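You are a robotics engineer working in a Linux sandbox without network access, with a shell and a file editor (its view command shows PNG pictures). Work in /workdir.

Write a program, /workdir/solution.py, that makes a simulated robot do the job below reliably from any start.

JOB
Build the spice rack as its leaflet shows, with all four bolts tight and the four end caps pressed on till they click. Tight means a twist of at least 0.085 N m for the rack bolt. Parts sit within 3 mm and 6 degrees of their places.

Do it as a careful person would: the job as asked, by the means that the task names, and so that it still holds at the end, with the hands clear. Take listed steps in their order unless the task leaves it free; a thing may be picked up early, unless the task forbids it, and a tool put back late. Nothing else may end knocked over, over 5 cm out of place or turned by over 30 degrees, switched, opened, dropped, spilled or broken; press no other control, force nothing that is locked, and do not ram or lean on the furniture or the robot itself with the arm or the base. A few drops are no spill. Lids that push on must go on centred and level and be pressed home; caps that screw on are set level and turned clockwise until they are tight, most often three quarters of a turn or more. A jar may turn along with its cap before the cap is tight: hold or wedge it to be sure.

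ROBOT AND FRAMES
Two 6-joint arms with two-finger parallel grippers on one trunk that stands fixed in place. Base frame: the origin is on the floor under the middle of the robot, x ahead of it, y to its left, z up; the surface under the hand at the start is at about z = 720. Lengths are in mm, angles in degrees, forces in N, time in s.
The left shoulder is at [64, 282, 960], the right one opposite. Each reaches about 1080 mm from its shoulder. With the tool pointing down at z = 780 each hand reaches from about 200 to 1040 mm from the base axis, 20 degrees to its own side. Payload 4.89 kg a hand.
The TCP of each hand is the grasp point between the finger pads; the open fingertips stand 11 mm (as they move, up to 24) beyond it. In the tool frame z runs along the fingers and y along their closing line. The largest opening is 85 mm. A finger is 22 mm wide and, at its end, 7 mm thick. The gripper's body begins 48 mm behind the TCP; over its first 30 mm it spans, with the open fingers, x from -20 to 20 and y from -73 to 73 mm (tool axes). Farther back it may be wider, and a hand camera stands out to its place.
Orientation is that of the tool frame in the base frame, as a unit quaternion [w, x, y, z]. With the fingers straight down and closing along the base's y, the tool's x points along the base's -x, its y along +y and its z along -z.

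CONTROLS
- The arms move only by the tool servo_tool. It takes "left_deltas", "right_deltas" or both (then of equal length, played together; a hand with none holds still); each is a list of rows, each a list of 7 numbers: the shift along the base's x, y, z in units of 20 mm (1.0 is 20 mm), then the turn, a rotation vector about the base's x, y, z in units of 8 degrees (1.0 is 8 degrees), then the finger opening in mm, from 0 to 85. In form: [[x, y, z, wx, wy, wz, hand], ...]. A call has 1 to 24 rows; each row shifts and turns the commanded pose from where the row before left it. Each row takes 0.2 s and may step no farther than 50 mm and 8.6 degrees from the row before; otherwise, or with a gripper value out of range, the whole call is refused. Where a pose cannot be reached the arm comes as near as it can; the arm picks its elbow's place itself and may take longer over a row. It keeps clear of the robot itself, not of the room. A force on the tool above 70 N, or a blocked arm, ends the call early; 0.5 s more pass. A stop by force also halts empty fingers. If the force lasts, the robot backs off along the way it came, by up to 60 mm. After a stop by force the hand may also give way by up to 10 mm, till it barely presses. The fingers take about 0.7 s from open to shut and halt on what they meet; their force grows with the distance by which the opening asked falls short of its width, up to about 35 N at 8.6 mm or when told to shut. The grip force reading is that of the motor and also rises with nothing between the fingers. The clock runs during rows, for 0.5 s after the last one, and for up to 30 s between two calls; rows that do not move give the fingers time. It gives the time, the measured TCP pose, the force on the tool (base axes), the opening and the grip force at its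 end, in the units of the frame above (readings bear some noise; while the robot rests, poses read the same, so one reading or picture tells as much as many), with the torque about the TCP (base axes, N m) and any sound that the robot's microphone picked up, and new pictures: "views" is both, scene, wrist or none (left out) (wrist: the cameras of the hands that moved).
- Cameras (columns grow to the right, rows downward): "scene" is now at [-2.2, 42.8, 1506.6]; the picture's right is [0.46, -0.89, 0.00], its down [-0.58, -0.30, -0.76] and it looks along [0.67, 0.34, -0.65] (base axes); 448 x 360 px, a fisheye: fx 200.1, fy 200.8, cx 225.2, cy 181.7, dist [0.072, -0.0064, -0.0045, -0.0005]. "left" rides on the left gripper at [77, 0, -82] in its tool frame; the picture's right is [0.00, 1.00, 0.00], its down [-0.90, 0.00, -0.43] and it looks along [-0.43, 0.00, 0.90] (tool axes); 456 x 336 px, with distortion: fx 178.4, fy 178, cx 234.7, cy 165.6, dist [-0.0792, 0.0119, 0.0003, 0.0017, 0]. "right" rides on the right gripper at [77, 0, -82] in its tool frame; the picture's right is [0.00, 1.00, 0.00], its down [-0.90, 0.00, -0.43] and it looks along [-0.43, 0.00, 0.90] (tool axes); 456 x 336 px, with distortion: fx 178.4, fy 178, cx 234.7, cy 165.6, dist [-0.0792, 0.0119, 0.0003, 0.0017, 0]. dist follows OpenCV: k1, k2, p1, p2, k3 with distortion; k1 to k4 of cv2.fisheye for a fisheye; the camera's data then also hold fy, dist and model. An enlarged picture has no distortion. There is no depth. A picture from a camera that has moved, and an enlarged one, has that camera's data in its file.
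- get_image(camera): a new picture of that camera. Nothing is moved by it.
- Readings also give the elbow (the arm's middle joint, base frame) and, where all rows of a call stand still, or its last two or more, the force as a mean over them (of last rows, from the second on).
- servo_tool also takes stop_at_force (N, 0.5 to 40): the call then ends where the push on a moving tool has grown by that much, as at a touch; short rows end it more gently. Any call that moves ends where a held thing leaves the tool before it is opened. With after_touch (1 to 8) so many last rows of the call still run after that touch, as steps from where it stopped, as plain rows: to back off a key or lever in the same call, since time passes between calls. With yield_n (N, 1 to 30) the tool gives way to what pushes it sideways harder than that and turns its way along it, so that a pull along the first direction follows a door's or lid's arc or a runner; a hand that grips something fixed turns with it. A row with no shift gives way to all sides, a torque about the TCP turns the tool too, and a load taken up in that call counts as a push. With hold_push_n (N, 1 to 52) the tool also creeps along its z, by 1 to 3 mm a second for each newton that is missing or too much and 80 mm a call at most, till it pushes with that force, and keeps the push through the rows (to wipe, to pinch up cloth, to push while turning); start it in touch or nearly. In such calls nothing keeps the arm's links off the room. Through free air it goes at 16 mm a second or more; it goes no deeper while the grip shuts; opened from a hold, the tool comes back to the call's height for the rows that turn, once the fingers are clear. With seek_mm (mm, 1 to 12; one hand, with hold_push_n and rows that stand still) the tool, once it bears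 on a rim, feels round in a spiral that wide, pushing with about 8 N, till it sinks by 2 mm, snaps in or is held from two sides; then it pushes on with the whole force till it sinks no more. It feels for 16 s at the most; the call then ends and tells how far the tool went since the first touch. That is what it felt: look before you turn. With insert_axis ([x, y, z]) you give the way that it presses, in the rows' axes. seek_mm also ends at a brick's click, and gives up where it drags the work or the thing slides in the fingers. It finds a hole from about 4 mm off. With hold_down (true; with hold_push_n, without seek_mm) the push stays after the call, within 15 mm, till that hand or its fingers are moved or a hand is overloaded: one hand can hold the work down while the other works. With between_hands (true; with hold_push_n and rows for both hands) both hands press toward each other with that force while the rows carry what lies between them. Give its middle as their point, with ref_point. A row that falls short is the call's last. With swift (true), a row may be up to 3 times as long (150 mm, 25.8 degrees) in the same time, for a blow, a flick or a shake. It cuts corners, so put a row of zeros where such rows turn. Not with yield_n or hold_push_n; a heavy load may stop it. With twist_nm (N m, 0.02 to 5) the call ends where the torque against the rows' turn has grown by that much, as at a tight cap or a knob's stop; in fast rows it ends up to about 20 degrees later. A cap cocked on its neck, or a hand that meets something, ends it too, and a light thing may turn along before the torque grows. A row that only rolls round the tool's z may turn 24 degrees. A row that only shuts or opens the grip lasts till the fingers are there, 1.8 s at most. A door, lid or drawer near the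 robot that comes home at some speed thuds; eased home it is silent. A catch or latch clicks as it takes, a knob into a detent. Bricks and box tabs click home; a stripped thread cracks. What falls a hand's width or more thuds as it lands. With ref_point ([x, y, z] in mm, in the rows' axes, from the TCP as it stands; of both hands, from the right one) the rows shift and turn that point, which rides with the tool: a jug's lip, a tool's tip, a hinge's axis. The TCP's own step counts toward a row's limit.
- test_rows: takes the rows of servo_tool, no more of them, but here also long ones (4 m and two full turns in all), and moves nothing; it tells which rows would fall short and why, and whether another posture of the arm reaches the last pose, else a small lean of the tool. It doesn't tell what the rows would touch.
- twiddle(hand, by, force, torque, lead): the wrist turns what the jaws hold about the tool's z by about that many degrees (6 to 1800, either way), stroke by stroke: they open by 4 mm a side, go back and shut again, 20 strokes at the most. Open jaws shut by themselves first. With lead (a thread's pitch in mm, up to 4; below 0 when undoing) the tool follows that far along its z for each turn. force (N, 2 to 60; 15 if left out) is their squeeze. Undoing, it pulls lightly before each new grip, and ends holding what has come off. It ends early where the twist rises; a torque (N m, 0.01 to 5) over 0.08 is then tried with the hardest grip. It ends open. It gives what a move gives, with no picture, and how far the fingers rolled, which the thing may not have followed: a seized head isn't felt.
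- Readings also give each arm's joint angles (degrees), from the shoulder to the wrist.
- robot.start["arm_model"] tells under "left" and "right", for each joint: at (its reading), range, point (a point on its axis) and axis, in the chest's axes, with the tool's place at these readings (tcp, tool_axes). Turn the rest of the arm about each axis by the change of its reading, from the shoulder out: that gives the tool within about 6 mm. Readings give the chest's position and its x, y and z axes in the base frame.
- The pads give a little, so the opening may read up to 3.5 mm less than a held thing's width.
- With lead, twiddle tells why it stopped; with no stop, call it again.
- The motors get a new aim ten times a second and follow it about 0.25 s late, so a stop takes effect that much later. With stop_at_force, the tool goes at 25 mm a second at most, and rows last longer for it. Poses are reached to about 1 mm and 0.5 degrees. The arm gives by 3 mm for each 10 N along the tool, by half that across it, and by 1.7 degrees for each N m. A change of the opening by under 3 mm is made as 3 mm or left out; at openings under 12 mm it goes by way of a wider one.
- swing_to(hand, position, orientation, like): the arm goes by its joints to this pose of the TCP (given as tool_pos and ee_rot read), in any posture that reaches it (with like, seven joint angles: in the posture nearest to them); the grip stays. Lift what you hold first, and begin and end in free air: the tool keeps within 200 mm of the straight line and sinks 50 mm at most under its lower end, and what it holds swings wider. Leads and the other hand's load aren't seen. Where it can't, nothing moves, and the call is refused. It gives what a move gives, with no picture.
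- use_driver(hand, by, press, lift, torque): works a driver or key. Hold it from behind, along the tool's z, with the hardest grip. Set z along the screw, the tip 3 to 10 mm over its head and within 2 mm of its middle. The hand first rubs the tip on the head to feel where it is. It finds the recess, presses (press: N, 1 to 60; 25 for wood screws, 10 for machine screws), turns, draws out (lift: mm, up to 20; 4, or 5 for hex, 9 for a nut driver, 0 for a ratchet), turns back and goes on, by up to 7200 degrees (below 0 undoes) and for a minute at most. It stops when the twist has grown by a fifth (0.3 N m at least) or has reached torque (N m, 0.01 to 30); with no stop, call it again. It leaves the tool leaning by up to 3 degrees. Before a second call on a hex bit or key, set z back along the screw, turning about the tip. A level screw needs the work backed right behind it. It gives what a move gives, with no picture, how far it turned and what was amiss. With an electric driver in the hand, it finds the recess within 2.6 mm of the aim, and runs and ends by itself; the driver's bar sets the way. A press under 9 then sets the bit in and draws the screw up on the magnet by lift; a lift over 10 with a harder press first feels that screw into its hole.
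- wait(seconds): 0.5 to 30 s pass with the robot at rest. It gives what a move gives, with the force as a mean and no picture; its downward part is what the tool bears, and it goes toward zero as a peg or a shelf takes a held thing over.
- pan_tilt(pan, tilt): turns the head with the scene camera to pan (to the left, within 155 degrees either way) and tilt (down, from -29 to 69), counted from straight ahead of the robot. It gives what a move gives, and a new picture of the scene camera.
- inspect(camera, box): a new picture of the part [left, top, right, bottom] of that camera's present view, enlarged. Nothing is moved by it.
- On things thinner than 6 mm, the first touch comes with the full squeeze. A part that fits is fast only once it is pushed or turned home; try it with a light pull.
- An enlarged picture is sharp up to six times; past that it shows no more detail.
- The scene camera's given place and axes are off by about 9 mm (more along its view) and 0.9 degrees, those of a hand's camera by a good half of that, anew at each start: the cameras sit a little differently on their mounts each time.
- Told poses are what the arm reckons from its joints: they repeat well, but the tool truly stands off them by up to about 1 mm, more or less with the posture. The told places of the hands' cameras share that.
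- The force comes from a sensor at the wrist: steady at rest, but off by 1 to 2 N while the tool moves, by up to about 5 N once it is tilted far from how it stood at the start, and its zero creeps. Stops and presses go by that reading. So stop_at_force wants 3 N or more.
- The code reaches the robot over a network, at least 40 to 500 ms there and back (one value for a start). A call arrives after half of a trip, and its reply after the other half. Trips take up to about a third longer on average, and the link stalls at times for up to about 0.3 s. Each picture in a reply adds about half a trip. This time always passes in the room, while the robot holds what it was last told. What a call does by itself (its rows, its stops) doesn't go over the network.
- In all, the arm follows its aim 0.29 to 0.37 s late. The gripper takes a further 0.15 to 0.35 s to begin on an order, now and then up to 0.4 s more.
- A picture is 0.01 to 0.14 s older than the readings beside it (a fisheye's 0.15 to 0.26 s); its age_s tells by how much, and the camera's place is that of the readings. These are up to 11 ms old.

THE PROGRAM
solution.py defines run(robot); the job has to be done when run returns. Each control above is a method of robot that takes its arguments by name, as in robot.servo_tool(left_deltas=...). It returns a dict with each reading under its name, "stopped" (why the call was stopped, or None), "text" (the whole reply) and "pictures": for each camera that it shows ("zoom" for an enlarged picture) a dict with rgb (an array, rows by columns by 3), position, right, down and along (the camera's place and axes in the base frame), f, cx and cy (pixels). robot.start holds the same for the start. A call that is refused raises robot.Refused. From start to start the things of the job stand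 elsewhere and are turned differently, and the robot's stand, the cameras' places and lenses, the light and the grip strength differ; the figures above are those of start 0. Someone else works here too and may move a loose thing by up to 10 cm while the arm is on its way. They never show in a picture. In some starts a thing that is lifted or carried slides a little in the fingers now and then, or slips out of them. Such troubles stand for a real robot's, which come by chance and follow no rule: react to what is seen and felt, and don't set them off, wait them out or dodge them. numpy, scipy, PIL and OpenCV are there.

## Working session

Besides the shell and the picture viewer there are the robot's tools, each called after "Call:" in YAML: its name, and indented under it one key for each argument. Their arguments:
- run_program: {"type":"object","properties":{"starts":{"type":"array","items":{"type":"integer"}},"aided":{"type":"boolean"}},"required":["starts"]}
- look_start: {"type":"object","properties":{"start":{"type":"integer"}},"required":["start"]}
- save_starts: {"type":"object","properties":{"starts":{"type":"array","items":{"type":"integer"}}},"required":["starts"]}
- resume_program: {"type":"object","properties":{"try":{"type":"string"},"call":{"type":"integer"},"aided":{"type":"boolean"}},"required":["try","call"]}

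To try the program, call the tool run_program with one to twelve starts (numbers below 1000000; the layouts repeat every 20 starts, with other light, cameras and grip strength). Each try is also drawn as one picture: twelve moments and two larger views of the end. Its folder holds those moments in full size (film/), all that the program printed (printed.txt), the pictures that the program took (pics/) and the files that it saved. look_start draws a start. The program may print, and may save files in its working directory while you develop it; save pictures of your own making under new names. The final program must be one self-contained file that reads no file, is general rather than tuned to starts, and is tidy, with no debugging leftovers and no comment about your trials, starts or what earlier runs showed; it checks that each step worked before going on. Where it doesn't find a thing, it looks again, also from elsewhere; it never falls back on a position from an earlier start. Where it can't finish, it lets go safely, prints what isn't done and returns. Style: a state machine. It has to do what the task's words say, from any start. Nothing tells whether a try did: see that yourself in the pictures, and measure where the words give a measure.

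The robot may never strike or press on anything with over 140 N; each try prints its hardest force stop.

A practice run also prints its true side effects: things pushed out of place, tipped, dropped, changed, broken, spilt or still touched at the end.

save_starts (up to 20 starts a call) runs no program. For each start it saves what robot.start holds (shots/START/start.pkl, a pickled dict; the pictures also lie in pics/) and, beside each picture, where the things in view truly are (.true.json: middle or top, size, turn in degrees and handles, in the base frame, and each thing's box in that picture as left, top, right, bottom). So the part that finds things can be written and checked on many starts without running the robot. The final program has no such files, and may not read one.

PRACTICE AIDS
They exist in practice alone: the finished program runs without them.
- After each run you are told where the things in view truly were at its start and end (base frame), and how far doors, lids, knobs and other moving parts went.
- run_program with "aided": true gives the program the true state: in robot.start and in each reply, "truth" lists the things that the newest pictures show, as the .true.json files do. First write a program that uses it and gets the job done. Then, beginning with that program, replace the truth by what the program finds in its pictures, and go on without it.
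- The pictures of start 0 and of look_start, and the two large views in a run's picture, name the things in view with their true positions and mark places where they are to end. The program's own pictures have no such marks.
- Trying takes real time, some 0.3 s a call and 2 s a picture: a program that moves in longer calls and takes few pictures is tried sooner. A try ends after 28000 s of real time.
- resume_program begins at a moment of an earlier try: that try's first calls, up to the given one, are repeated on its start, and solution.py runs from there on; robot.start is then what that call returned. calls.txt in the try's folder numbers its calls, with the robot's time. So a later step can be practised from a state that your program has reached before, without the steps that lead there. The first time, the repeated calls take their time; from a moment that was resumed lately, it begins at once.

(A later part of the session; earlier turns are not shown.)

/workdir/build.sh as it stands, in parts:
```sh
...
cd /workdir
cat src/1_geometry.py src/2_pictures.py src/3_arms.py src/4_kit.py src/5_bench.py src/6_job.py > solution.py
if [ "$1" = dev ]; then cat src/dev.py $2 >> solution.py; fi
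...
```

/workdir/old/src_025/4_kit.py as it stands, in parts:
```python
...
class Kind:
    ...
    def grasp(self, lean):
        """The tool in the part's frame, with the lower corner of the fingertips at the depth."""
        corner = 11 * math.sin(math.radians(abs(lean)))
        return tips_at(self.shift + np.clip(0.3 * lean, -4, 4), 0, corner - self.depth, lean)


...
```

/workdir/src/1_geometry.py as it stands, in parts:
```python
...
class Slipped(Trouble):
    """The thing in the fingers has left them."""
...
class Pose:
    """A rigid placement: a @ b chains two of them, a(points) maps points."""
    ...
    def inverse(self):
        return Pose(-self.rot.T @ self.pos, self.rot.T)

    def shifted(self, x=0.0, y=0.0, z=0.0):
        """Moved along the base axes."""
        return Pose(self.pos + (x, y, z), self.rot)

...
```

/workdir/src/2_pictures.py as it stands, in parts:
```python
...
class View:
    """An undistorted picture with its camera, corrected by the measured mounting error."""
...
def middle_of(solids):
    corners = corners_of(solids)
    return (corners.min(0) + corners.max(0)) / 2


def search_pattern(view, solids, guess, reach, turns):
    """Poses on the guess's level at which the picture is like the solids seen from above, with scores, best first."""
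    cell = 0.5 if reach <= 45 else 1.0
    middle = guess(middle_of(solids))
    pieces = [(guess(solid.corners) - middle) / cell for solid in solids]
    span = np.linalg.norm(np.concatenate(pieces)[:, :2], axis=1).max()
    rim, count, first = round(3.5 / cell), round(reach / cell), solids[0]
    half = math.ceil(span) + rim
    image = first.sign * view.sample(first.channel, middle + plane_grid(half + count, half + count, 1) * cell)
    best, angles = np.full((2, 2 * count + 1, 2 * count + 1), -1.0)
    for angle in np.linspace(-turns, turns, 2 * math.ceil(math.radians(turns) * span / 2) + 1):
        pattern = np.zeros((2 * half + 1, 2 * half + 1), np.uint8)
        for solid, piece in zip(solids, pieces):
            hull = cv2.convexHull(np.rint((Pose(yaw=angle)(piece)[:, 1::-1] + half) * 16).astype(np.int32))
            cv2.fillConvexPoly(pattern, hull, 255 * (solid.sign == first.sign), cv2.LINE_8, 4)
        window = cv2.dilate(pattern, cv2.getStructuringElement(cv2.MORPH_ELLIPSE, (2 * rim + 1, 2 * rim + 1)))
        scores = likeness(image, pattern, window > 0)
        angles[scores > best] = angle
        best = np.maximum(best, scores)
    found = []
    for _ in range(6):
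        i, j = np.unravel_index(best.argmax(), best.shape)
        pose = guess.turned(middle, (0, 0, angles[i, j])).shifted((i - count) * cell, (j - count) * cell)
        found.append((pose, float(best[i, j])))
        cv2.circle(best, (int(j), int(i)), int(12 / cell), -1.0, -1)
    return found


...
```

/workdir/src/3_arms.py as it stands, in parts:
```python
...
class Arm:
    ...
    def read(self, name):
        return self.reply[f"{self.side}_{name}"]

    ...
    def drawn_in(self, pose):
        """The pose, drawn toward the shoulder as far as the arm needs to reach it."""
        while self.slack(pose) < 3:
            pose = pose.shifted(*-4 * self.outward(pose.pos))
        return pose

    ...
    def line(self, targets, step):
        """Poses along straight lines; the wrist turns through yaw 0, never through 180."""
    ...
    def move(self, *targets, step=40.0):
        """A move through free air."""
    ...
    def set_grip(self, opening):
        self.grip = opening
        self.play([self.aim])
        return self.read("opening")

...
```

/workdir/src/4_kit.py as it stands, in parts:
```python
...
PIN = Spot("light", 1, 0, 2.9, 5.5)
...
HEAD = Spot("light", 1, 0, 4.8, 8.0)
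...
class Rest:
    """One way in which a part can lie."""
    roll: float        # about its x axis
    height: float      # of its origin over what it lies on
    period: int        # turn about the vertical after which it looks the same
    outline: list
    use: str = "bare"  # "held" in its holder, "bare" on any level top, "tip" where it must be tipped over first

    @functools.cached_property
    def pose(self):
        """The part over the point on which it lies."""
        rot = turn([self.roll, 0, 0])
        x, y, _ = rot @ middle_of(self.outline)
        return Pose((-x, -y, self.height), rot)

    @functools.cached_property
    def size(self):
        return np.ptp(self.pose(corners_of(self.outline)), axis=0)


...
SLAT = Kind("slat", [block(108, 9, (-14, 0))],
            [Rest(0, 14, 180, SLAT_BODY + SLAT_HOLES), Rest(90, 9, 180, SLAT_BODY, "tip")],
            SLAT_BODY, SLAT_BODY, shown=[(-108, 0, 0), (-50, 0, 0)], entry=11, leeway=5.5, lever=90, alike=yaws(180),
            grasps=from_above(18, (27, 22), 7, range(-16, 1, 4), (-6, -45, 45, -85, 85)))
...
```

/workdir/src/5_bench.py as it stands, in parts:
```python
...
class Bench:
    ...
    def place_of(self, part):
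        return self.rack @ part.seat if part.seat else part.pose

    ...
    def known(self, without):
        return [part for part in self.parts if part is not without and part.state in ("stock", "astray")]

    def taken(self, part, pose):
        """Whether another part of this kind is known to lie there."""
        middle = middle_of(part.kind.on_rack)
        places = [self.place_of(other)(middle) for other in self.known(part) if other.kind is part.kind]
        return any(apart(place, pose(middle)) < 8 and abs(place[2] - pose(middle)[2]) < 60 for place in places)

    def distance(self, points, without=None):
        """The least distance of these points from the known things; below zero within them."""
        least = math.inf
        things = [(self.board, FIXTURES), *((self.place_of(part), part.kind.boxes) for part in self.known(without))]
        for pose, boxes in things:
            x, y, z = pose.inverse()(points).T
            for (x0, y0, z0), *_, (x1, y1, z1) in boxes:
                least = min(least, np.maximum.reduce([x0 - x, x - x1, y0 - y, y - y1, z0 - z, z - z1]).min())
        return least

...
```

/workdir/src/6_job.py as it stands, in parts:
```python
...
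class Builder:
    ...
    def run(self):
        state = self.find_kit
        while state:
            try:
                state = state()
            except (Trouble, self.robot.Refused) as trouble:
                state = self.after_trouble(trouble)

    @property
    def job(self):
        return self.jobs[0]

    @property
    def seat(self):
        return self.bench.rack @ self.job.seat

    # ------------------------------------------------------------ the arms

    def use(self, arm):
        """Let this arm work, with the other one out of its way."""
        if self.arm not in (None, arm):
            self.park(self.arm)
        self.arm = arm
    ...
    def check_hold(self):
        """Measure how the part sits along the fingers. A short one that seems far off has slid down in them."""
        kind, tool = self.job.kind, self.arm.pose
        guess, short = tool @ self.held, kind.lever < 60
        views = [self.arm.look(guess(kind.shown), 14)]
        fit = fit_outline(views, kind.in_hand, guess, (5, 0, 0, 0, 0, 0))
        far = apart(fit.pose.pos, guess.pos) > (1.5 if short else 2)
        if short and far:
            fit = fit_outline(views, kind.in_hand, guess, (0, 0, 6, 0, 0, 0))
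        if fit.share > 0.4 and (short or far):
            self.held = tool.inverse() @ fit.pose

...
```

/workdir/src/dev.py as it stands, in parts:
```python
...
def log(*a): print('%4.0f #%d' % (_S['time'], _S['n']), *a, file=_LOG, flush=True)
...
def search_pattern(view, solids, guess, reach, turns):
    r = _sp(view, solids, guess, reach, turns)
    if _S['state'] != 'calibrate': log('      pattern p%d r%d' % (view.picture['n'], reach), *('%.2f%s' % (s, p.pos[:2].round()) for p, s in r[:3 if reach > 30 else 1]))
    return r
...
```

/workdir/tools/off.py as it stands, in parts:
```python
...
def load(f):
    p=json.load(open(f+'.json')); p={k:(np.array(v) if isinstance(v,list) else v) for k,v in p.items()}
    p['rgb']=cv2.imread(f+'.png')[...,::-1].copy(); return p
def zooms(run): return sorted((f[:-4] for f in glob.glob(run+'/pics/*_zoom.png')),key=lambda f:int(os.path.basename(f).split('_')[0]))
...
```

```bash
cd /workdir && awk '$1>=1026' runs/027_start17/log.txt | grep -v -e settled -e 'feel True' | cut -c1-200 | tail -120
```

```text
1074 #645 TROUBLE in insert the slat does not go into its place
1085 #651 JOB fit slat [-129.  295.   20.] attempt 10
1085 #651   find_missing
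1090 #653   measure slat p188 [ 0.15 -0.31  0.  ] h-0.00 share 0.99 T-d [-0.2 -0.5  0.5] yaw -100.0 tilt 0
1092 #655   measure slat p189 [0.28 0.15 0.  ] h0.02 share 1.00 T-d [-0.4 -0.7  0. ] yaw -94.0 tilt 0
1094 #657       pattern p190 r16 0.80[569. 270.]
1094 #657       pattern p190 r16 0.58[576. 272.]
1103 #663   examine p193 True {1: '1.41/0.71', 0: '2.02/0.93'} [568.3  272.49  37.38] h90.81 rest 0 tilt 0.0 T-d [-0.3 -0.5  0.6] yaw -89.0 tilt 0 cpu 127
1103 #663 JOB fit slat [-129.  295.   20.] attempt 11
1107 #665   measure slat p194 [ 0.14 -0.    0.  ] h-0.03 share 0.97 T-d [-0.3 -0.6  0.6] yaw -89.0 tilt 0
1107 #665   plan left o27 c0 y91 t0 s397 y90 t0 s437 cpu 127
1198 #725 TROUBLE in insert the slat does not go into its place
1214 #734 JOB fit slat [-129.  295.   20.] attempt 12
1214 #734   find_missing
1219 #736   measure slat p195 [-0.    0.05 -0.  ] h-0.06 share 0.99 T-d [-0.1 -0.5  0.5] yaw -100.0 tilt 0
1220 #738   measure slat p196 [-0.19 -0.15  0.  ] h-0.00 share 1.00 T-d [-0.5 -0.5  0. ] yaw -94.0 tilt 0
1222 #740       pattern p197 r16 0.79[569. 268.]
1222 #740       pattern p197 r16 0.58[576. 271.]
1232 #746   examine p200 True {1: '1.41/0.69', 0: '2.03/0.93'} [568.44 271.4   37.52] h90.52 rest 0 tilt 0.0 T-d [-0.4 -0.4  0.5] yaw -89.0 tilt 0 cpu 129
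1232 #746 JOB fit slat [-129.  295.   20.] attempt 13
1236 #748   measure slat p201 [0.1  0.09 0.  ] h-0.04 share 0.97 T-d [-0.3 -0.5  0.5] yaw -89.0 tilt 0
1236 #748   plan left o27 c0 y90 t0 s397 y90 t0 s437 cpu 129
1314 #797 TROUBLE in insert the slat does not go into its place
1336 #810 JOB fit slat [-129.  295.   20.] attempt 14
1336 #810   find_missing
1340 #812   measure slat p202 [-0.14 -0.05 -0.  ] h0.11 share 0.99 T-d [-0.1 -0.4  0.5] yaw -100.0 tilt 0
1342 #814   measure slat p203 [-0.26  0.21  0.  ] h-0.00 share 1.00 T-d [-0.3 -0.3  0. ] yaw -94.0 tilt 0
1344 #816       pattern p204 r16 0.78[568. 275.]
1344 #816       pattern p204 r16 0.57[575. 272.]
1354 #822   examine p207 True {1: '1.39/0.69', 0: '2.00/0.92'} [567.37 272.38  37.46] h93.56 rest 0 tilt 0.1 T-d [-0.4 -0.4  0.5] yaw -86.0 tilt 0 cpu 131
1354 #822 JOB fit slat [-129.  295.   20.] attempt 15
1358 #824   measure slat p208 [ 0.33 -0.26  0.  ] h-0.00 share 0.95 T-d [-0.6 -0.7  0.5] yaw -86.0 tilt 0
1358 #824   plan left o27 c0 y-86 t0 s402 y90 t0 s437 cpu 131
1448 #877 TROUBLE in insert the slat does not go into its place
1468 #887 JOB fit slat [-129.  295.   20.] attempt 17
1468 #887   finish
1468 #887 JOB fit side frame [ 72. 350. 122.] attempt 1
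1472 #889   measure side frame p209 [0.05 0.05 0.  ] h0.00 share 1.00 T-d [-0.1 -0.3  0. ] yaw -90.0 tilt 0
1472 #889   plan left o36 c0 y0 t0 s234 y0 t0 s234 cpu 132
1486 #897 TROUBLE in carry dropped on purpose
1486 #897     at [731.4 360.7 168.6] h179.96 from [732.09 330.25 122.  ] to [732.04 330.2  122.  ]
1490 #899 JOB fit side frame [ 72. 350. 122.] attempt 2
1490 #899   find_missing
1492 #901   measure side frame p210 [0.08 0.21 0.  ] h0.00 share 1.00 T-d [-0.2 -0.4  0. ] yaw -90.0 tilt 0
1494 #903       pattern p211 r16 0.13[747. 344.]
1494 #903   examine p211 False {} [732.09 330.25 122.  ] cpu 132
1496 #905       pattern p212 r70 0.27[666. 335.] 0.25[665. 321.] 0.25[711. 260.]
1496 #905       pattern p212 r70 0.23[732. 359.] 0.22[686. 311.] 0.18[674. 302.]
1500 #907       pattern p213 r70 0.18[750. 419.] 0.18[793. 335.] 0.18[789. 368.]
1500 #907       pattern p213 r70 0.44[748. 476.] 0.33[761. 475.] 0.29[740. 382.]
1506 #909       pattern p214 r16 0.30[746. 483.]
1516 #915   examine p217 True {1: '1.12/0.76'} [746.77 475.18  -0.49] h172.71 rest 1 tilt 97.4 T-d [-0.4 -0.9  0.1] yaw 90.0 tilt 97 cpu 139
1516 #915 JOB fit side frame [ 72. 350. 122.] attempt 3
1522 #917   measure side frame p218 [ 0.   -0.05  0.  ] h0.00 share 1.00 T-d [-0.2 -0.4  0. ] yaw -90.0 tilt 0
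1522 #917   plan left o36 c0 y0 t0 s216 y0 t0 s234 cpu 140
1551 #933   measure side frame p219 [0.89 0.28 0.  ] h0.00 share 1.00 T-d [ 0.1 -0.5  0. ] yaw -90.0 tilt 0
1551 #933   finish
1556 #934 END jobs left 0 cpu 140
```

```bash
cd /workdir && ls runs/027_start17 runs/027_start17/film && cat tools/show.py && cat tools/off.py
```

```text
runs/027_start17:
calls.txt
film
film.png
log.txt
pics
printed.txt
rec.pkl
solution.py

runs/027_start17/film:
00_0s.png
01_49s.png
02_99s.png
03_144s.png
04_234s.png
05_366s.png
06_568s.png
07_739s.png
08_917s.png
09_1073s.png
10_1320s.png
11_1555s.png
#!/usr/bin/env python3
"""show.py run cols scale pics...  (with the fitted outline where there is one)"""
exec(open('/workdir/tools/off.py').read())
run=glob.glob('/workdir/runs/'+sys.argv[1]+'*')[0]; z=zooms(run); R=recs(run); ims=[]
for p in map(int,sys.argv[4:]):
    rs=[r for r in R if p in r['pics']]
    if rs:
        r=max(rs,key=lambda r:r['score'])
        ims.append(overlay(views_of(r)[r['pics'].index(p)],solids_of(r),Pose(*r['fit']),'p%d %s r%s %.2f'%(p,r['state'],r['rest'],r['share']),float(sys.argv[3])))
    else: ims.append(overlay(View(load(z[p-1]),735.),[],None,'p%d'%p,float(sys.argv[3])))
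sheet(ims,int(sys.argv[2]))
"""offline helpers"""
import json,glob,pickle,sys,os
for f in ('1_geometry','2_pictures','3_arms','4_kit','5_bench','6_job'): exec(open('/workdir/src/%s.py'%f).read())
np.set_printoptions(precision=2,suppress=True,linewidth=200)
KINDS={k.name:k for k in (SLAT,FRAME,SHELF,BOLT,ROD,CAP)}
def load(f):
    p=json.load(open(f+'.json')); p={k:(np.array(v) if isinstance(v,list) else v) for k,v in p.items()}
    p['rgb']=cv2.imread(f+'.png')[...,::-1].copy(); return p
def zooms(run): return sorted((f[:-4] for f in glob.glob(run+'/pics/*_zoom.png')),key=lambda f:int(os.path.basename(f).split('_')[0]))
def recs(run):
    z=zooms(run); out=pickle.load(open(run+'/rec.pkl','rb'))
    for r in out:
        if 'pic' in r: r['pics']=[r['pic']]; r['cams']=[r['cam']]
        r['files']=[z[p-1] for p in r['pics']]; r['run']=run
    return out
def views_of(r):
    out=[]
    for f,c in zip(r['files'],r['cams']):
        v=View(load(f),735.); v.camera=Pose(*c); out.append(v)
    return out
def solids_of(r):
    k=KINDS[r['kind']]; return k.on_rack if r.get('rest') is None else k.rests[r['rest']].outline
def overlay(view,solids,pose,text='',s=1.0,gamma=.7):
    im=(255*(view.picture['rgb']/255.)**gamma).astype(np.uint8); im=cv2.resize(im,None,fx=s,fy=s)
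    for _,_,px,_ in edges_of(view,solids,pose):
        for u in (px+.5)*s-.5: cv2.circle(im,(int(u[0]*16),int(u[1]*16)),14,(255,0,0),-1,cv2.LINE_AA,4)
    cv2.putText(im,text,(2,12),0,.42,(255,255,0)); return im
def sheet(ims,cols,out='/tmp/m.png'):
    w=max(i.shape[1] for i in ims); rows=[]
    for k in range(0,len(ims),cols):
        h=max(i.shape[0] for i in ims[k:k+cols]); R=np.zeros((h+2,(w+2)*cols,3),np.uint8)
        for j,i in enumerate(ims[k:k+cols]): R[:i.shape[0],j*(w+2):j*(w+2)+i.shape[1]]=i
        rows.append(R)
    cv2.imwrite(out,np.vstack(rows)[...,::-1])
```

```bash
cd /workdir && python3 - <<'E'
import re
p='src/5_bench.py'; s=open(p).read()
old=s[s.index('    def taken(self'):s.index('    def distance(self')]
new='''    def taken(self, part, pose):
        """Whether another part of this kind is known to lie there, or a long one along the same line."""
        middle, half = middle_of(part.kind.on_rack), part.kind.lever * part.kind.long
        ends = pose(middle + [(-half, 0, 0), (half, 0, 0)])
        for place in (self.place_of(other) for other in self.known(part) if other.kind is part.kind):
            along, across, up = Pose(place(middle), yaw=place.heading).inverse()(ends).T
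            if abs(along.mean()) < half + 8 and np.abs(across).max() < 8 and abs(up.mean()) < 60:
                return True
        return False

'''
s=s.replace(old,new); open(p,'w').write(s)
p='src/4_kit.py'; s=open(p).read()
s=s.replace('''    @functools.cached_property
    def points(self):
''','''    @property
    def long(self):
        return self.lever > 60

    @functools.cached_property
    def points(self):
''')
open(p,'w').write(s)
p='src/6_job.py'; s=open(p).read()
s=s.replace("guess, short = tool @ self.held, kind.lever < 60","guess, short = tool @ self.held, not kind.long")
open(p,'w').write(s)
p='src/2_pictures.py'; s=open(p).read()
s=s.replace('''        cv2.circle(best, (int(j), int(i)), int(12 / cell), -1.0, -1)
''','''        along = pose.rot[1::-1, 0] * max(0.0, span - 50 / cell)
        cv2.line(best, np.int32((j, i) - along), np.int32((j, i) + along), -1.0, round(24 / cell))
''')
open(p,'w').write(s)
E
cat > src/drops2.py <<'E'

# random drops within the real job; tightening is skipped
_RNG = {}
def SETUP(b):
    b.jobs = [j for j in b.jobs if j.action == 'fit']
    for j in b.jobs:
        if j.spot is HEAD: j.spot, j.marks = PIN, [(x, s * 90, 148.3) for x in (17, -17) for s in (-1, 1)]
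        j.drops = DROPS.get(j.kind.name, 0)
    if 'SKIP' in globals(): b.jobs = [j for k, j in enumerate(b.jobs) if not SKIP(k, j)]
def HOOK(b, state):
    if state.__name__ == 'finish' and len(b.jobs) > 1:
        log('GAVE UP', b.job.kind.name); return b.job_done
    if state.__name__ == 'carry' and b.job.drops and not b.plan.rest and b.plan.part.state == 'stock':
        rng = _RNG.setdefault('r', np.random.default_rng(int(b.bench.board.pos[0] * 100) + SEED))
        b.job.drops -= 1; a = b.arm
        z = rng.uniform(*HEIGHTS.get(b.job.kind.name, (70, 200)))
        t = (b.plan.start @ b.plan.grasp.tool).shifted(*rng.normal(0, 1.5, 2), z)
        a.move(a.drawn_in(t))
        log('DROP', b.job.kind.name, 'from %.0f' % z, b.plan.start.pos)
        a.set_grip(min(85., b.plan.grasp.width + 6))
        b.robot.wait(seconds=1.5)
        raise Slipped('dropped on purpose')
E
cat > /tmp/sc.py <<'E'
DROPS = {'bolt': 1, 'end cap': 1, 'guard rod': 1}
HEIGHTS = {}
SEED = 1
def SKIP(k, j): return j.kind is SLAT and k > 5
E
cat /tmp/sc.py src/drops2.py > /tmp/t.py && ./build.sh dev /tmp/t.py; cat /tmp/reg.py | head -40
```

```text
1666 solution.py
exec(open('/workdir/tools/off.py').read())
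import time,collections
D=collections.defaultdict(list)
for run in ('024_start10','024_start4','024_start9'):
    for r in recs('/workdir/runs/'+run):
        if r['state'] not in('find_part','check_seat') or r['share']<.6: continue
        k=KINDS[r['kind']]; so=k.rests[0].outline if r['state']=='find_part' else k.on_rack
        reach=7 if r['state']=='find_part' else 5
        t=time.time(); f=fit_outline(views_of(r),so,Pose(*r['guess']),(reach,reach,0,0,0,min(10,math.degrees(reach/k.lever)) if k.lever else 0))
        d=Pose(*r['fit']).inverse()@f.pose
        D[k.name,r['state']].append((abs(d.pos[0]),abs(d.pos[1]),abs(d.heading),r['share']-f.share,time.time()-t))
for k,v in D.items(): print(k,np.max(v,0))
# planner speed
st=pickle.load(open('/workdir/shots/9/start.pkl','rb'))
class R: start=st
arms=[Arm(R,'left'),Arm(R,'right')]
for c in ((810,-70),(610,130),(760,130),(810,80)):
    b=Bench(Pose((*c,0))); out=[]; t=time.time()
    for j in leaflet():
        if j.action!='fit': continue
        p=b.choose_plan({x:x.pose for x in b.loose(j.kind,'stock')},b.rack@j.seat,arms)
        out.append('%s%s%.0f/%d'%(j.kind.name[0],p.arm.side[0].upper(),(p.goal@p.grasp.tool).tilt,p.grasp.cost) if p else 'NONE'); p.part.seat=j.seat
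    print(c,*out,'%.1fs'%(time.time()-t))
```

```bash
cd /workdir && cat > /tmp/q.py <<'E'
exec(open('/workdir/tools/off.py').read())
run='/workdir/runs/027_start17'; z=zooms(run)
v=View(load(z[117]),735.)
for rest in SLAT.rests:
    r=search_pattern(v,rest.outline,Pose((567,275,6),yaw=90)@rest.pose,70,90)
    print([('%.2f'%s,p.pos[:2].round(),round(p.heading)) for p,s in r])
E
python3 /tmp/q.py
```

```text
[('0.78', array([613., 270.]), 81), ('0.76', array([572., 264.]), 90), ('0.54', array([558., 258.]), 63), ('0.38', array([571., 334.]), 90), ('0.36', array([637., 205.]), 84), ('0.34', array([590., 320.]), 63)]
[('0.70', array([620., 270.]), 80), ('0.69', array([569., 265.]), 62), ('0.54', array([581., 262.]), 90), ('0.37', array([537., 202.]), 62), ('0.33', array([644., 231.]), 85), ('0.30', array([601., 327.]), 62)]
```

Call:
run_program:
  starts: [24,32]
  aided: true

```text
start 24: the program ran to its end; ended at 1707 s after 846 calls; force stops 0; side effects: sr bolt0 on the floor; picture: runs/028_start24/film.png
truly, at the start (base frame, mm): bamboo slat middle [545.0, 275.0, 748.0], turned -90.0 degrees; bamboo slat middle [581.0, 275.0, 748.0], turned -90.0 degrees; bamboo slat middle [617.0, 275.0, 748.0], turned -90.0 degrees; bamboo slat middle [653.0, 275.0, 748.0], turned -90.0 degrees; bamboo slat middle [689.0, 275.0, 748.0], turned -90.0 degrees; side frame middle [782.0, 330.0, 815.0], turned -90.0 degrees; guard rod middle [690.0, -220.0, 754.0], turned 0.0 degrees; side frame middle [782.0, 240.0, 815.0], turned -90.0 degrees; guard rod middle [690.0, -260.0, 754.0], turned 0.0 degrees; upper shelf middle [570.0, -20.0, 755.0], turned -90.0 degrees; rack bolt middle [550.0, -385.0, 749.0], turned -90.0 degrees; end cap middle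 [555.0, -322.0, 748.0], turned -90.0 degrees; rack bolt middle [585.0, -385.0, 749.0], turned -90.0 degrees; end cap middle [603.0, -322.0, 748.0], turned -90.0 degrees; rack bolt middle [620.0, -385.0, 749.0], turned -90.0 degrees; end cap middle [651.0, -322.0, 748.0], turned -90.0 degrees
truly, at the end (base frame, mm): bamboo slat middle [744.0, -20.0, 755.0], turned -90.0 degrees; bamboo slat middle [711.0, -20.0, 755.0], turned -90.0 degrees; bamboo slat middle [677.0, -20.0, 755.0], turned -90.0 degrees; bamboo slat middle [653.0, 275.0, 748.0], turned -90.0 degrees; bamboo slat middle [689.0, 275.0, 748.0], turned -90.0 degrees; side frame middle [710.0, -155.0, 823.0], turned -90.0 degrees; guard rod middle [660.0, -20.0, 891.0], turned 90.0 degrees; side frame middle [710.0, 115.0, 823.0], turned -90.0 degrees; guard rod middle [760.0, -19.0, 891.0], turned 90.0 degrees; upper shelf middle [710.0, -21.0, 871.0], turned -90.0 degrees; rack bolt middle [-295.0, -1624.0, 4.0], turned 174.0 degrees; end cap middle [594.0, -354.0, 744.0], turned -172.0 degrees; rack bolt middle [728.0, 115.0, 871.0], turned -91.0 degrees; end cap middle [759.0, 115.0, 907.0], turned -90.0 degrees; rack bolt middle [645.0, -349.0, 739.0], turned -34.0 degrees; end cap middle [659.0, 114.0, 907.0], turned -89.0 degrees
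trouble: dropped on purpose
trouble: dropped on purpose
no bolt can be taken
no bolt can be taken
trouble: dropped on purpose
trouble: dropped on purpose
trouble: dropped on purpose
trouble: dropped on purpose
trouble: dropped on purpose
not done: fit the end cap at [ -50. -135.] of the rack

start 32: the program ran to its end; ended at 3777 s after 2107 calls; force stops 0; side effects: none; picture: runs/028_start32/film.png
truly, at the start (base frame, mm): bamboo slat middle [545.0, 325.0, 748.0], turned -90.0 degrees; bamboo slat middle [581.0, 325.0, 748.0], turned -90.0 degrees; bamboo slat middle [617.0, 325.0, 748.0], turned -90.0 degrees; bamboo slat middle [653.0, 325.0, 748.0], turned -90.0 degrees; bamboo slat middle [689.0, 325.0, 748.0], turned -90.0 degrees; side frame middle [782.0, 380.0, 815.0], turned -90.0 degrees; guard rod middle [690.0, -170.0, 754.0], turned 0.0 degrees; side frame middle [782.0, 290.0, 815.0], turned -90.0 degrees; guard rod middle [690.0, -210.0, 754.0], turned 0.0 degrees; upper shelf middle [570.0, 30.0, 755.0], turned -90.0 degrees; rack bolt middle [550.0, -335.0, 749.0], turned -90.0 degrees; end cap middle [555.0, -272.0, 748.0], turned -90.0 degrees; rack bolt middle [585.0, -335.0, 749.0], turned -90.0 degrees; end cap middle [603.0, -272.0, 748.0], turned -90.0 degrees; rack bolt middle [620.0, -335.0, 749.0], turned -90.0 degrees; end cap middle [651.0, -272.0, 748.0], turned -90.0 degrees
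truly, at the end (base frame, mm): bamboo slat middle [745.0, 30.0, 755.0], turned -90.0 degrees; bamboo slat middle [711.0, 30.0, 755.0], turned -90.0 degrees; bamboo slat middle [677.0, 30.0, 755.0], turned -90.0 degrees; bamboo slat middle [653.0, 325.0, 748.0], turned -90.0 degrees; bamboo slat middle [689.0, 325.0, 748.0], turned -90.0 degrees; side frame middle [711.0, -104.0, 823.0], turned -90.0 degrees; guard rod middle [661.0, 35.0, 900.0], turned 90.0 degrees; side frame middle [711.0, 165.0, 823.0], turned -90.0 degrees; guard rod middle [761.0, 32.0, 891.0], turned 90.0 degrees; upper shelf middle [712.0, 32.0, 871.0], turned -90.0 degrees; rack bolt middle [729.0, 166.0, 871.0], turned -61.0 degrees; end cap middle [761.0, 166.0, 907.0], turned -90.0 degrees; rack bolt middle [693.0, 165.0, 871.0], turned -89.0 degrees; end cap middle [761.0, -104.0, 906.0], turned -89.0 degrees; rack bolt middle [729.0, -104.0, 871.0], turned -19.0 degrees; end cap middle [670.0, -172.0, 744.0], turned 109.0 degrees
trouble: the part left the fingers
trouble: dropped on purpose
trouble: dropped on purpose
trouble: dropped on purpose
trouble: the part left the fingers
trouble: a bolt is not where it was
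no bolt can be taken
trouble: dropped on purpose
trouble: dropped on purpose
trouble: dropped on purpose
trouble: the part left the fingers
trouble: dropped on purpose
trouble: the end cap does not go into its place
trouble: the end cap does not go into its place
trouble: the right arm did not get to [663. 165. 207.]
trouble: the end cap does not go into its place
trouble: the end cap does not go into its place
trouble: the end cap does not go into its place
trouble: the end cap does not go into its place
trouble: the end cap does not go into its place
trouble: the end cap does not go into its place
trouble: the end cap does not go into its place
trouble: the end cap does not go into its place
trouble: the end cap does not go into its place
trouble: the end cap does not go into its place
trouble: dropped on purpose
trouble: the end cap stands 6 mm over its seat
trouble: a end cap is not found
trouble: the right arm did not get to [ 761. -104.  207.]
trouble: the right arm did not get to [ 762. -104.  207.]
trouble: the right arm did not get to [ 761. -104.  207.]
trouble: the right arm did not get to [ 760. -104.  208.]
trouble: the right arm did not get to [ 762. -104.  207.]
trouble: the right arm did not get to [ 761. -104.  207.]
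trouble: the right arm did not get to [ 762. -104.  208.]
trouble: the right arm did not get to [ 761. -104.  207.]
trouble: the right arm did not get to [ 761. -104.  208.]
trouble: the right arm did not get to [ 761. -104.  207.]
trouble: the right arm did not get to [ 761. -104.  208.]
trouble: dropped on purpose
the spice rack is built
```

```bash
cd /workdir && grep -v -e settled runs/028_start24/log.txt | awk '/JOB fit bolt/{f=1} f' | cut -c1-190 | head -230
```

```text
 327 #181 JOB fit bolt [ 18.  135.  144.6] attempt 1
 332 #185   rack True [710.33 -20.75   0.  ] h-0.39 n4 miss 0.16 tilt 0
 335 #187   measure bolt p51 [0.64 1.01 0.  ] h-0.00 share 1.00 T-d [-0.  -0.5  0.5] yaw -90.0 tilt 0
 335 #187   plan right o18 c0 y-0 t0 s440 y-0 t0 s50 cpu 7
 348 #194 DROP bolt from 193 [ 550.02 -384.48   22.  ]
 350 #195     ['heard: thud']
 352 #196     ['heard: thud']
 352 #196 TROUBLE in carry dropped on purpose
 352 #196     at [ 550.6 -384.7  233.3] h180.00 from [ 550.02 -384.48   22.  ] to [729.24 114.13 144.6 ]
 354 #198 JOB fit bolt [ 18.  135.  144.6] attempt 2
 354 #198   find_missing
 357 #200   measure bolt p52 [0.65 0.8  0.  ] h-0.00 share 1.00 T-d [-0.  -0.3  0.5] yaw -90.0 tilt 0
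 360 #202   measure bolt p53 [0.69 0.72 0.  ] h-0.00 share 1.00 T-d [-0.1 -0.2  0.5] yaw -90.0 tilt 0
 362 #204       pattern p54 r16 0.41[ 549. -386.]
 362 #204       pattern p54 r16 0.44[ 549. -388.]
 362 #204       pattern p54 r16 0.62[ 549. -384.]
 372 #210   examine p57 False {0: '0.21/0.17', 1: '0.92/0.50', 2: '0.76/0.39'} [ 550.02 -384.48   22.  ] cpu 10
 378 #212       pattern p58 r70 0.91[ 587. -384.] 0.59[ 550. -384.] 0.47[ 560. -324.]
 378 #212       pattern p58 r70 0.66[ 596. -329.] 0.65[ 627. -385.] 0.64[ 585. -388.]
 378 #212       pattern p58 r70 0.86[ 585. -384.] 0.86[ 550. -384.] 0.81[ 620. -384.]
 380 #214       pattern p59 r16 0.47[ 550. -385.]
 380 #214       pattern p59 r16 0.46[ 547. -386.]
 380 #214       pattern p59 r16 0.65[ 551. -384.]
 390 #220   examine p62 False {0: '0.18/0.14', 1: '0.81/0.38', 2: '0.79/0.44'} [ 550.02 -384.48    6.  ] cpu 12
 395 #222       pattern p63 r16 0.49[ 610. -327.]
 395 #222       pattern p63 r16 0.28[ 608. -336.]
 395 #222       pattern p63 r16 0.26[ 597. -327.]
 395 #222   examine p63 False {} [ 596.02 -328.76   12.2 ] cpu 13
 398 #224       pattern p64 r70 0.47[ 560. -318.] 0.46[ 610. -328.] 0.46[ 550. -328.]
 398 #224       pattern p64 r70 0.65[ 606. -258.] 0.64[ 565. -259.] 0.64[ 598. -313.]
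 398 #224       pattern p64 r70 0.66[ 600. -259.] 0.63[ 550. -260.] 0.61[ 550. -219.]
 400 #226       pattern p65 r16 0.39[ 590. -253.]
 400 #226       pattern p65 r16 0.40[ 603. -263.]
 400 #226       pattern p65 r16 0.49[ 601. -260.]
 407 #230   examine p67 False {0: '0.39/0.32', 1: '0.98/0.58', 2: '0.99/0.58'} [ 600.47 -258.5     6.  ] cpu 15
 412 #232       pattern p68 r16 0.44[ 589. -253.]
 412 #232       pattern p68 r16 0.53[ 571. -262.]
 412 #232       pattern p68 r16 0.42[ 561. -261.]
 415 #234   examine p69 False {1: '0.80/0.53', 0: '0.50/0.34', 2: '0.61/0.40'} [ 565.19 -259.49   12.2 ] cpu 16
 419 #236       pattern p70 r16 0.36[ 591. -212.]
 419 #236       pattern p70 r16 0.42[ 600. -216.]
 419 #236       pattern p70 r16 0.50[ 601. -220.]
 427 #242   examine p73 True {0: '0.35/0.27', 1: '0.97/0.68', 2: '1.03/0.70'} [ 600.31 -220.1     8.07] h179.45 rest 2 tilt 180.0 T-d [ -15.3 -164.9   -2.6] yaw -90.0 tilt 0 cpu 19
 427 #242 JOB fit bolt [ 18.  135.  144.6] attempt 3
 433 #246   rack True [710.28 -20.77   0.  ] h-0.46 n4 miss 0.15 tilt 0
 438 #248   measure bolt p76 [-0.16  0.05  0.  ] h-0.00 share 1.00 T-d [ 0.1 -0.3  0.5] yaw -90.0 tilt 0
 438 #248   plan right o18 c0 y-0 t0 s404 y-0 t0 s50 cpu 19
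 454 #256   hold p77 [-0.11  0.    0.  ] share 0.75 raw [-0.11  0.    0.  ] T-d [-0.2 -0.3  0.4] yaw -91.0 tilt 1
 463 #262     feel True gap 0.3 o 8.3 F [-0.3, 0.5, 0.2] T [-0.12, -0.01, 0.02]
 467 #266   measure bolt p78 [-0.55  0.49  0.  ] h-0.00 share 1.00 T-d [ 0.2 -0.6 -0.1] yaw -91.0 tilt 0
 467 #266 JOB fit bolt [-18.  135.  144.6] attempt 1
 471 #270   rack True [709.82 -21.4    0.  ] h0.07 n4 miss 0.17 tilt 0
 475 #272   measure bolt p81 [-0.09  0.43  0.  ] h-0.00 share 1.00 T-d [ 0.  -0.6  0.5] yaw -90.0 tilt 0
 475 #272   plan right o18 c0 y-0 t0 s368 y0 t0 s79 cpu 20
 486 #278 DROP bolt from 157 [ 619.98 -384.39   22.  ]
 487 #279     ['heard: thud']
 489 #280 TROUBLE in carry dropped on purpose
 489 #280     at [ 619.  -387.1  196.9] h179.77 from [ 619.98 -384.39   22.  ] to [691.66 113.58 144.6 ]
 492 #282 JOB fit bolt [-18.  135.  144.6] attempt 2
 492 #282   find_missing
 495 #284   measure bolt p82 [0.65 1.01 0.  ] h-0.00 share 1.00 T-d [-8.  36.6 -9.5] yaw -110.0 tilt 77
 497 #286       pattern p83 r16 0.43[ 618. -385.]
 497 #286       pattern p83 r16 0.44[ 619. -388.]
 497 #286       pattern p83 r16 0.62[ 619. -385.]
 507 #292   examine p86 False {0: '0.20/0.17', 1: '0.84/0.40', 2: '0.77/0.39'} [ 619.98 -384.39   22.  ] cpu 23
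 513 #294       pattern p87 r70 0.93[ 657. -384.] 0.53[ 584. -385.] 0.52[ 619. -384.]
 513 #294       pattern p87 r70 0.64[ 655. -389.] 0.63[ 651. -356.] 0.62[ 616. -385.]
 513 #294       pattern p87 r70 0.85[ 620. -384.] 0.84[ 655. -384.] 0.83[ 550. -384.]
 515 #296       pattern p88 r16 0.46[ 619. -385.]
 515 #296       pattern p88 r16 0.46[ 624. -387.]
 515 #296       pattern p88 r16 0.64[ 620. -385.]
 525 #302   examine p91 False {0: '0.21/0.21', 1: '0.84/0.43', 2: '0.77/0.41'} [ 619.98 -384.39    6.  ] cpu 26
 531 #304       pattern p92 r16 0.44[ 550. -386.]
 531 #304       pattern p92 r16 0.46[ 547. -386.]
 531 #304       pattern p92 r16 0.65[ 550. -384.]
 541 #310   examine p95 False {0: '0.20/0.17', 1: '0.81/0.39', 2: '0.76/0.39'} [ 549.98 -384.39    6.  ] cpu 29
 546 #312       pattern p96 r16 0.48[ 584. -384.]
 546 #312       pattern p96 r16 0.45[ 589. -387.]
 546 #312       pattern p96 r16 0.64[ 585. -385.]
 556 #318   examine p99 False {0: '0.21/0.20', 1: '0.84/0.42', 2: '0.76/0.41'} [ 584.98 -384.39    6.  ] cpu 32
 562 #320       pattern p100 r16 0.44[ 651. -343.]
 562 #320       pattern p100 r16 0.62[ 651. -355.]
 562 #320       pattern p100 r16 0.52[ 645. -346.]
 571 #326   examine p103 True {0: '0.44/0.34', 1: '1.19/0.79', 2: '0.77/0.50'} [ 650.92 -354.87    6.2 ] h30.12 rest 1 tilt 77.0 T-d [ 0.2 -0.3 -0.3] yaw -110.0 tilt 77 cpu 35
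 571 #326 JOB fit bolt [-18.  135.  144.6] attempt 3
 581 #330   rack True [709.9  -21.32   0.  ] h0.09 n4 miss 0.14 tilt 0
 585 #332   measure bolt p106 [ 0.26 -0.11  0.  ] h-0.00 share 1.00 T-d [-8.3 36.7 -9.5] yaw -110.0 tilt 77
 585 #332   plan right o18 c0 y-0 t0 s332 y0 t0 s79 cpu 37
 601 #340   hold p107 [ 0.03 -0.    0.  ] share 0.70 raw [ 0.03 -0.    0.  ] T-d [ 37.3  -0.6 -30.7] yaw -91.0 tilt 0
 609 #345     feel True gap -0.1 o 9.1 F [0.2, 1.1, 0.6] T [-0.16, 0.0, 0.01]
 614 #349   measure bolt p108 [0.39 1.12 0.  ] h0.00 share 1.00 T-d [35.9  0.2 -0.1] yaw -91.0 tilt 0
 614 #349 JOB fit bolt [  18.  -135.   144.6] attempt 1
 614 #349   drag
 624 #351     feel True gap 1.5 o 0.0 F [0.0, 0.9, 0.7] T [-0.13, 0.04, 0.02]
 628 #353 JOB fit bolt [  18.  -135.   144.6] attempt 2
 628 #353   find_missing
 633 #355       pattern p109 r16 0.36[ 590. -211.]
 633 #355       pattern p109 r16 0.41[ 577. -216.]
 633 #355       pattern p109 r16 0.52[ 601. -219.]
 641 #361   examine p112 False {1: '0.67/0.45', 0: '0.40/0.32', 2: '1.08/0.61'} [ 585.83 -219.97    8.07] cpu 42
 646 #363       pattern p113 r70 0.39[ 610. -252.] 0.38[ 590. -252.] 0.37[ 610. -211.]
 646 #363       pattern p113 r70 0.68[ 604. -219.] 0.65[ 546. -218.] 0.64[ 605. -261.]
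 646 #363       pattern p113 r70 0.69[ 600. -219.] 0.65[ 601. -260.] 0.60[ 535. -219.]
 647 #365       pattern p114 r16 0.37[ 610. -211.]
 647 #365       pattern p114 r16 0.41[ 600. -215.]
 647 #365       pattern p114 r16 0.50[ 601. -219.]
 656 #372   examine p117 True {0: '0.45/0.32', 1: '1.00/0.60', 2: '1.12/0.74'} [ 600.03 -218.33    4.85] h179.45 rest 2 tilt 180.0 T-d [  47.  -129.7   -9.4] yaw -110.0 tilt 77 cpu 45
 656 #372 JOB fit bolt [  18.  -135.   144.6] attempt 3
 656 #372   drag
 668 #374     feel True gap 3.2 o 0.0 F [-0.4, -0.1, 0.8] T [-0.04, -0.02, 0.02]
 672 #376 JOB fit bolt [  18.  -135.   144.6] attempt 4
 672 #376   find_missing
 676 #378       pattern p118 r16 0.38[ 646. -343.]
 676 #378       pattern p118 r16 0.44[ 638. -347.]
 676 #378       pattern p118 r16 0.35[ 642. -341.]
 683 #382   examine p120 True {0: '0.44/0.36', 1: '1.24/0.81', 2: '1.12/0.71'} [ 635.43 -352.97    4.14] h-20.27 rest 1 tilt 77.0 T-d [-0.3 -0.8  1.8] yaw -8.0 tilt 77 cpu 49
 683 #382 JOB fit bolt [  18.  -135.   144.6] attempt 5
 683 #382   drag
 694 #384     feel True gap 5.5 o 0.0 F [0.0, 0.6, 0.4] T [-0.08, 0.01, 0.05]
 698 #386 JOB fit bolt [  18.  -135.   144.6] attempt 6
 698 #386   find_missing
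 702 #388       pattern p121 r16 0.45[ 641. -343.]
 702 #388       pattern p121 r16 0.58[ 643. -356.]
 702 #388       pattern p121 r16 0.53[ 647. -346.]
 711 #394   examine p124 True {0: '0.38/0.27', 1: '1.22/0.81', 2: '0.78/0.50'} [ 642.48 -356.03    6.2 ] h-21.10 rest 1 tilt 77.0 T-d [-0.5 -0.7 -0.3] yaw -34.0 tilt 77 cpu 54
 711 #394 JOB fit bolt [  18.  -135.   144.6] attempt 7
 711 #394   drag
 711 #394   finish
 711 #394 GAVE UP bolt
 711 #394 JOB fit bolt [ -18.  -135.   144.6] attempt 1
 711 #394   drag
 711 #394   finish
 711 #394 GAVE UP bolt
 711 #394 JOB fit guard rod [ 50.   0. 156.] attempt 1
 723 #398   rack True [709.59 -20.78   0.  ] h0.31 n4 miss 0.12 tilt 0
 727 #400   measure guard rod p127 [0.68 0.43 0.  ] h0.12 share 0.97 T-d [-0.2  0.2  0. ] yaw 0.0 tilt 9
 727 #400   plan right o15 c0 y0 t0 s308 y90 t0 s110 cpu 57
 741 #407 DROP guard rod from 171 [ 690.16 -260.18   19.  ]
 743 #408     ['heard: thud']
 745 #409 TROUBLE in carry dropped on purpose
 745 #409     at [ 658.9 -259.   208. ] h-179.77 from [ 690.16 -260.18   19.  ] to [759.59 -20.51 156.  ]
 748 #411 JOB fit guard rod [ 50.   0. 156.] attempt 2
 748 #411   find_missing
 751 #413   measure guard rod p128 [-9.49  1.2   0.  ] h-0.00 share 0.81 T-d [-4.  -0.6  0. ] yaw 0.0 tilt 9
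 754 #415       pattern p129 r16 0.53[ 689. -260.]
 754 #415       pattern p129 r16 0.69[ 689. -260.]
 763 #421   examine p132 True {0: '1.43/0.95', 1: '1.47/1.00'} [ 689.16 -259.51   19.04] h0.56 rest 1 tilt 0.1 T-d [-0.2 -0.5 -0. ] yaw 0.0 tilt 9 cpu 64
 763 #421 JOB fit guard rod [ 50.   0. 156.] attempt 3
 774 #425   rack True [709.63 -20.84   0.  ] h0.25 n4 miss 0.13 tilt 0
 778 #427   measure guard rod p135 [-0.15  0.24  0.  ] h-0.08 share 0.97 T-d [-0.  -0.7 -0. ] yaw 0.0 tilt 9
 778 #427   plan right o15 c0 y0 t0 s309 y90 t0 s111 cpu 64
 798 #437   hold p136 [0. 0. 0.] share 0.72 raw [-0.21 -0.    0.  ] T-d [-0.3 -0.6  0.4] yaw 90.0 tilt 9
 807 #443     feel True gap 10.1 o 5.6 F [0.1, 1.1, 0.9] T [-0.17, 0.03, 0.06]
 809 #445   hold p137 [0. 0. 0.] share 0.61 raw [-1.17  0.    0.  ] T-d [ 0.4 -0.5 -1.5] yaw 90.0 tilt 10
 815 #447     feel True gap -0.6 o 5.6 F [0.5, 0.6, 0.7] T [-0.08, 0.08, 0.01]
 821 #451   measure guard rod p138 [ 1.25 -0.39  0.  ] h0.01 share 0.96 T-d [-0.   0.4  0. ] yaw 90.0 tilt 9
 821 #451 JOB fit guard rod [-50.   0. 156.] attempt 1
 826 #455   rack True [709.5 -20.9   0. ] h0.23 n4 miss 0.17 tilt 0
 830 #457   measure guard rod p141 [-3.66  0.06  0.  ] h-0.02 share 0.96 T-d [-0.4 -0.7  0. ] yaw 0.0 tilt 9
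 830 #457   plan right o15 c0 y-0 t15 s329 y90 t0 s195 cpu 65
 847 #466 DROP guard rod from 85 [ 676.37 -219.34   19.  ]
 850 #468 TROUBLE in carry dropped on purpose
 850 #468     at [ 647.5 -224.4  122.5] h-179.66 from [ 676.37 -219.34   19.  ] to [659.5 -21.1 156. ]
 853 #470 JOB fit guard rod [-50.   0. 156.] attempt 2
 853 #470   find_missing
 858 #472       pattern p142 r16 0.23[ 668. -235.]
 858 #472       pattern p142 r16 0.11[ 688. -230.]
 858 #472   examine p142 False {} [ 676.37 -219.34   19.  ] cpu 66
 866 #475       pattern p143 r70 0.58[ 678. -245.] 0.41[ 606. -171.] 0.33[ 613. -152.]
 866 #475       pattern p143 r70 0.69[ 676. -245.] 0.29[ 646. -170.] 0.18[ 732. -195.]
 878 #478       pattern p144 r16 0.59[ 662. -246.]
 878 #478       pattern p144 r16 0.70[ 678. -246.]
 888 #484   examine p147 True {0: '1.09/0.73', 1: '1.37/0.91'} [ 677.21 -245.35   18.61] h2.45 rest 1 tilt 0.1 T-d [-0.2 -0.7  0.4] yaw 2.0 tilt 52 cpu 77
 888 #484 JOB fit guard rod [-50.   0. 156.] attempt 3
 898 #488   rack True [709.24 -20.69   0.  ] h0.19 n4 miss 0.15 tilt 0
 902 #490   measure guard rod p150 [-0.06 -0.08  0.  ] h-0.08 share 0.97 T-d [-0.2 -0.6  0.4] yaw 2.0 tilt 52
 902 #490   plan right o15 c0 y2 t0 s317 y90 t0 s196 cpu 77
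 920 #498   hold p151 [0. 0. 0.] share 0.74 raw [-0.83  0.    0.  ] T-d [ 0.4 -0.9  0.2] yaw 90.0 tilt 52
 929 #504     feel True gap 9.3 o 6.1 F [0.8, 0.7, 1.0] T [-0.22, 0.05, 0.07]
 930 #506   hold p152 [0. 0. 0.] share 0.65 raw [-1.37 -0.    0.  ] T-d [ 0.6 -0.6 -0.9] yaw 90.0 tilt 50
 939 #510     feel False gap -0.9 o 5.6 F [-0.5, -0.3, 4.5] T [0.13, 0.08, 0.02]
 946 #514   measure guard rod p153 [ 1.15 -0.4   0.  ] h0.04 share 0.95 T-d [ 0.4 -0.3  0. ] yaw 90.0 tilt 45
 946 #514 JOB fit end cap [ 50.  135.  180.9] attempt 1
 958 #519   rack True [709.1  -21.51   0.  ] h0.03 n4 miss 0.21 tilt 2
 961 #521   measure end cap p156 [0.49 0.03 0.  ] h-0.07 share 0.89 T-d [0.1 0.5 0.3] yaw -90.0 tilt 0
 961 #521   plan left o29 c0 y-0 t0 s33 y0 t0 s131 cpu 78
 977 #530 DROP end cap from 194 [ 554.92 -322.46   22.  ]
 978 #531     ['heard: thud']
 980 #532 TROUBLE in carry dropped on purpose
 980 #532     at [ 547.8 -315.7  231.2] h179.66 from [ 554.92 -322.46   22.  ] to [759.04 113.51 180.9 ]
 984 #534 JOB fit end cap [ 50.  135.  180.9] attempt 2
 984 #534   find_missing
 994 #538   measure end cap p157 [0.93 0.92 0.  ] h0.50 share 1.00 T-d [-0.4 -0.4  0.3] yaw -90.0 tilt 0
 997 #540   measure end cap p158 [0.93 1.17 0.  ] h0.27 share 1.00 T-d [-0.4 -0.6  0.3] yaw -90.0 tilt 0
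1000 #542       pattern p159 r16 0.50[ 551. -321.]
1000 #542       pattern p159 r16 0.48[ 551. -322.]
1000 #542       pattern p159 r16 0.48[ 550. -331.]
1000 #542       pattern p159 r16 0.48[ 551. -322.]
1010 #548   examine p162 False {1: '0.17/0.16', 0: '0.18/0.15'} [ 554.92 -322.46   22.  ] cpu 81
1015 #550       pattern p163 r70 0.94[ 606. -321.] 0.86[ 596. -355.] 0.57[ 554. -321.]
1015 #550       pattern p163 r70 0.95[ 605. -321.] 0.85[ 595. -354.] 0.56[ 552. -321.]
1015 #550       pattern p163 r70 0.91[ 613. -321.] 0.91[ 593. -346.] 0.58[ 542. -321.]
1015 #550       pattern p163 r70 0.95[ 605. -321.] 0.85[ 595. -354.] 0.56[ 552. -321.]
1018 #552       pattern p164 r16 0.86[ 595. -355.]
1018 #552       pattern p164 r16 0.86[ 594. -355.]
1018 #552       pattern p164 r16 0.93[ 593. -346.]
1018 #552       pattern p164 r16 0.86[ 594. -355.]
1028 #558   examine p167 True {1: '1.22/0.75', 0: '1.06/0.60'} [ 593.29 -345.75    9.25] h-172.74 rest 2 tilt 90.0 T-d [ 0.5 -0.  -0.2] yaw -172.0 tilt 90 cpu 83
1028 #558 JOB fit end cap [ 50.  135.  180.9] attempt 3
1037 #562   rack True [709.45 -20.82   0.  ] h0.19 n4 miss 0.14 tilt 0
1041 #564   measure end cap p170 [0.21 0.   0.  ] h0.00 share 1.00 T-d [-0.6 -0.4  0.3] yaw -90.0 tilt 0
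1041 #564   plan right o29 c0 y0 t3 s391 y0 t3 s29 cpu 85
1058 #573   hold p171 [ 0.34  0.   -0.  ] share 1.00 raw [ 0.34  0.   -0.  ] T-d [-0.5 -0.2  1.2] yaw -90.0 tilt 0
1063 #576     feel True gap -0.3 o 19.2 F [0.4, 0.9, 1.2] T [-0.15, 0.06, 0.02]
1067 #580   measure end cap p172 [0.09 0.76 0.  ] h0.23 share 1.00 T-d [-0.1 -0.1  0.4] yaw -90.0 tilt 0
1067 #580 JOB fit end cap [-50.  135.  180.9] attempt 1
1072 #584   rack True [709.57 -20.68   0.  ] h0.22 n4 miss 0.12 tilt 0
1075 #586   measure end cap p175 [-0.06 -0.36  0.  ] h-0.00 share 1.00 T-d [-0.3 -0.2  0.3] yaw -90.0 tilt 0
1075 #586   plan right o29 c0 y0 t0 s330 y0 t0 s93 cpu 86
1085 #591 DROP end cap from 99 [ 651.31 -321.77   22.  ]
1087 #592     ['heard: thud']
1089 #593 TROUBLE in carry dropped on purpose
1089 #593     at [ 651.9 -322.2  136.5] h179.89 from [ 651.31 -321.77   22.  ] to [659.05 114.13 180.9 ]
1092 #595 JOB fit end cap [-50.  135.  180.9] attempt 2
1092 #595   find_missing
1094 #597   measure end cap p176 [0.18 0.   0.37] h0.00 share 0.79 T-d [-0.1 -0.5 -0.2] yaw -172.0 tilt 90
1097 #599   measure end cap p177 [0.94 1.23 0.  ] h0.39 share 1.00 T-d [-47.4  -0.6   0.3] yaw -91.0 tilt 0
1100 #601       pattern p178 r16 0.95[ 652. -321.]
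1100 #601       pattern p178 r16 0.95[ 652. -321.]
1100 #601       pattern p178 r16 0.88[ 652. -331.]
```

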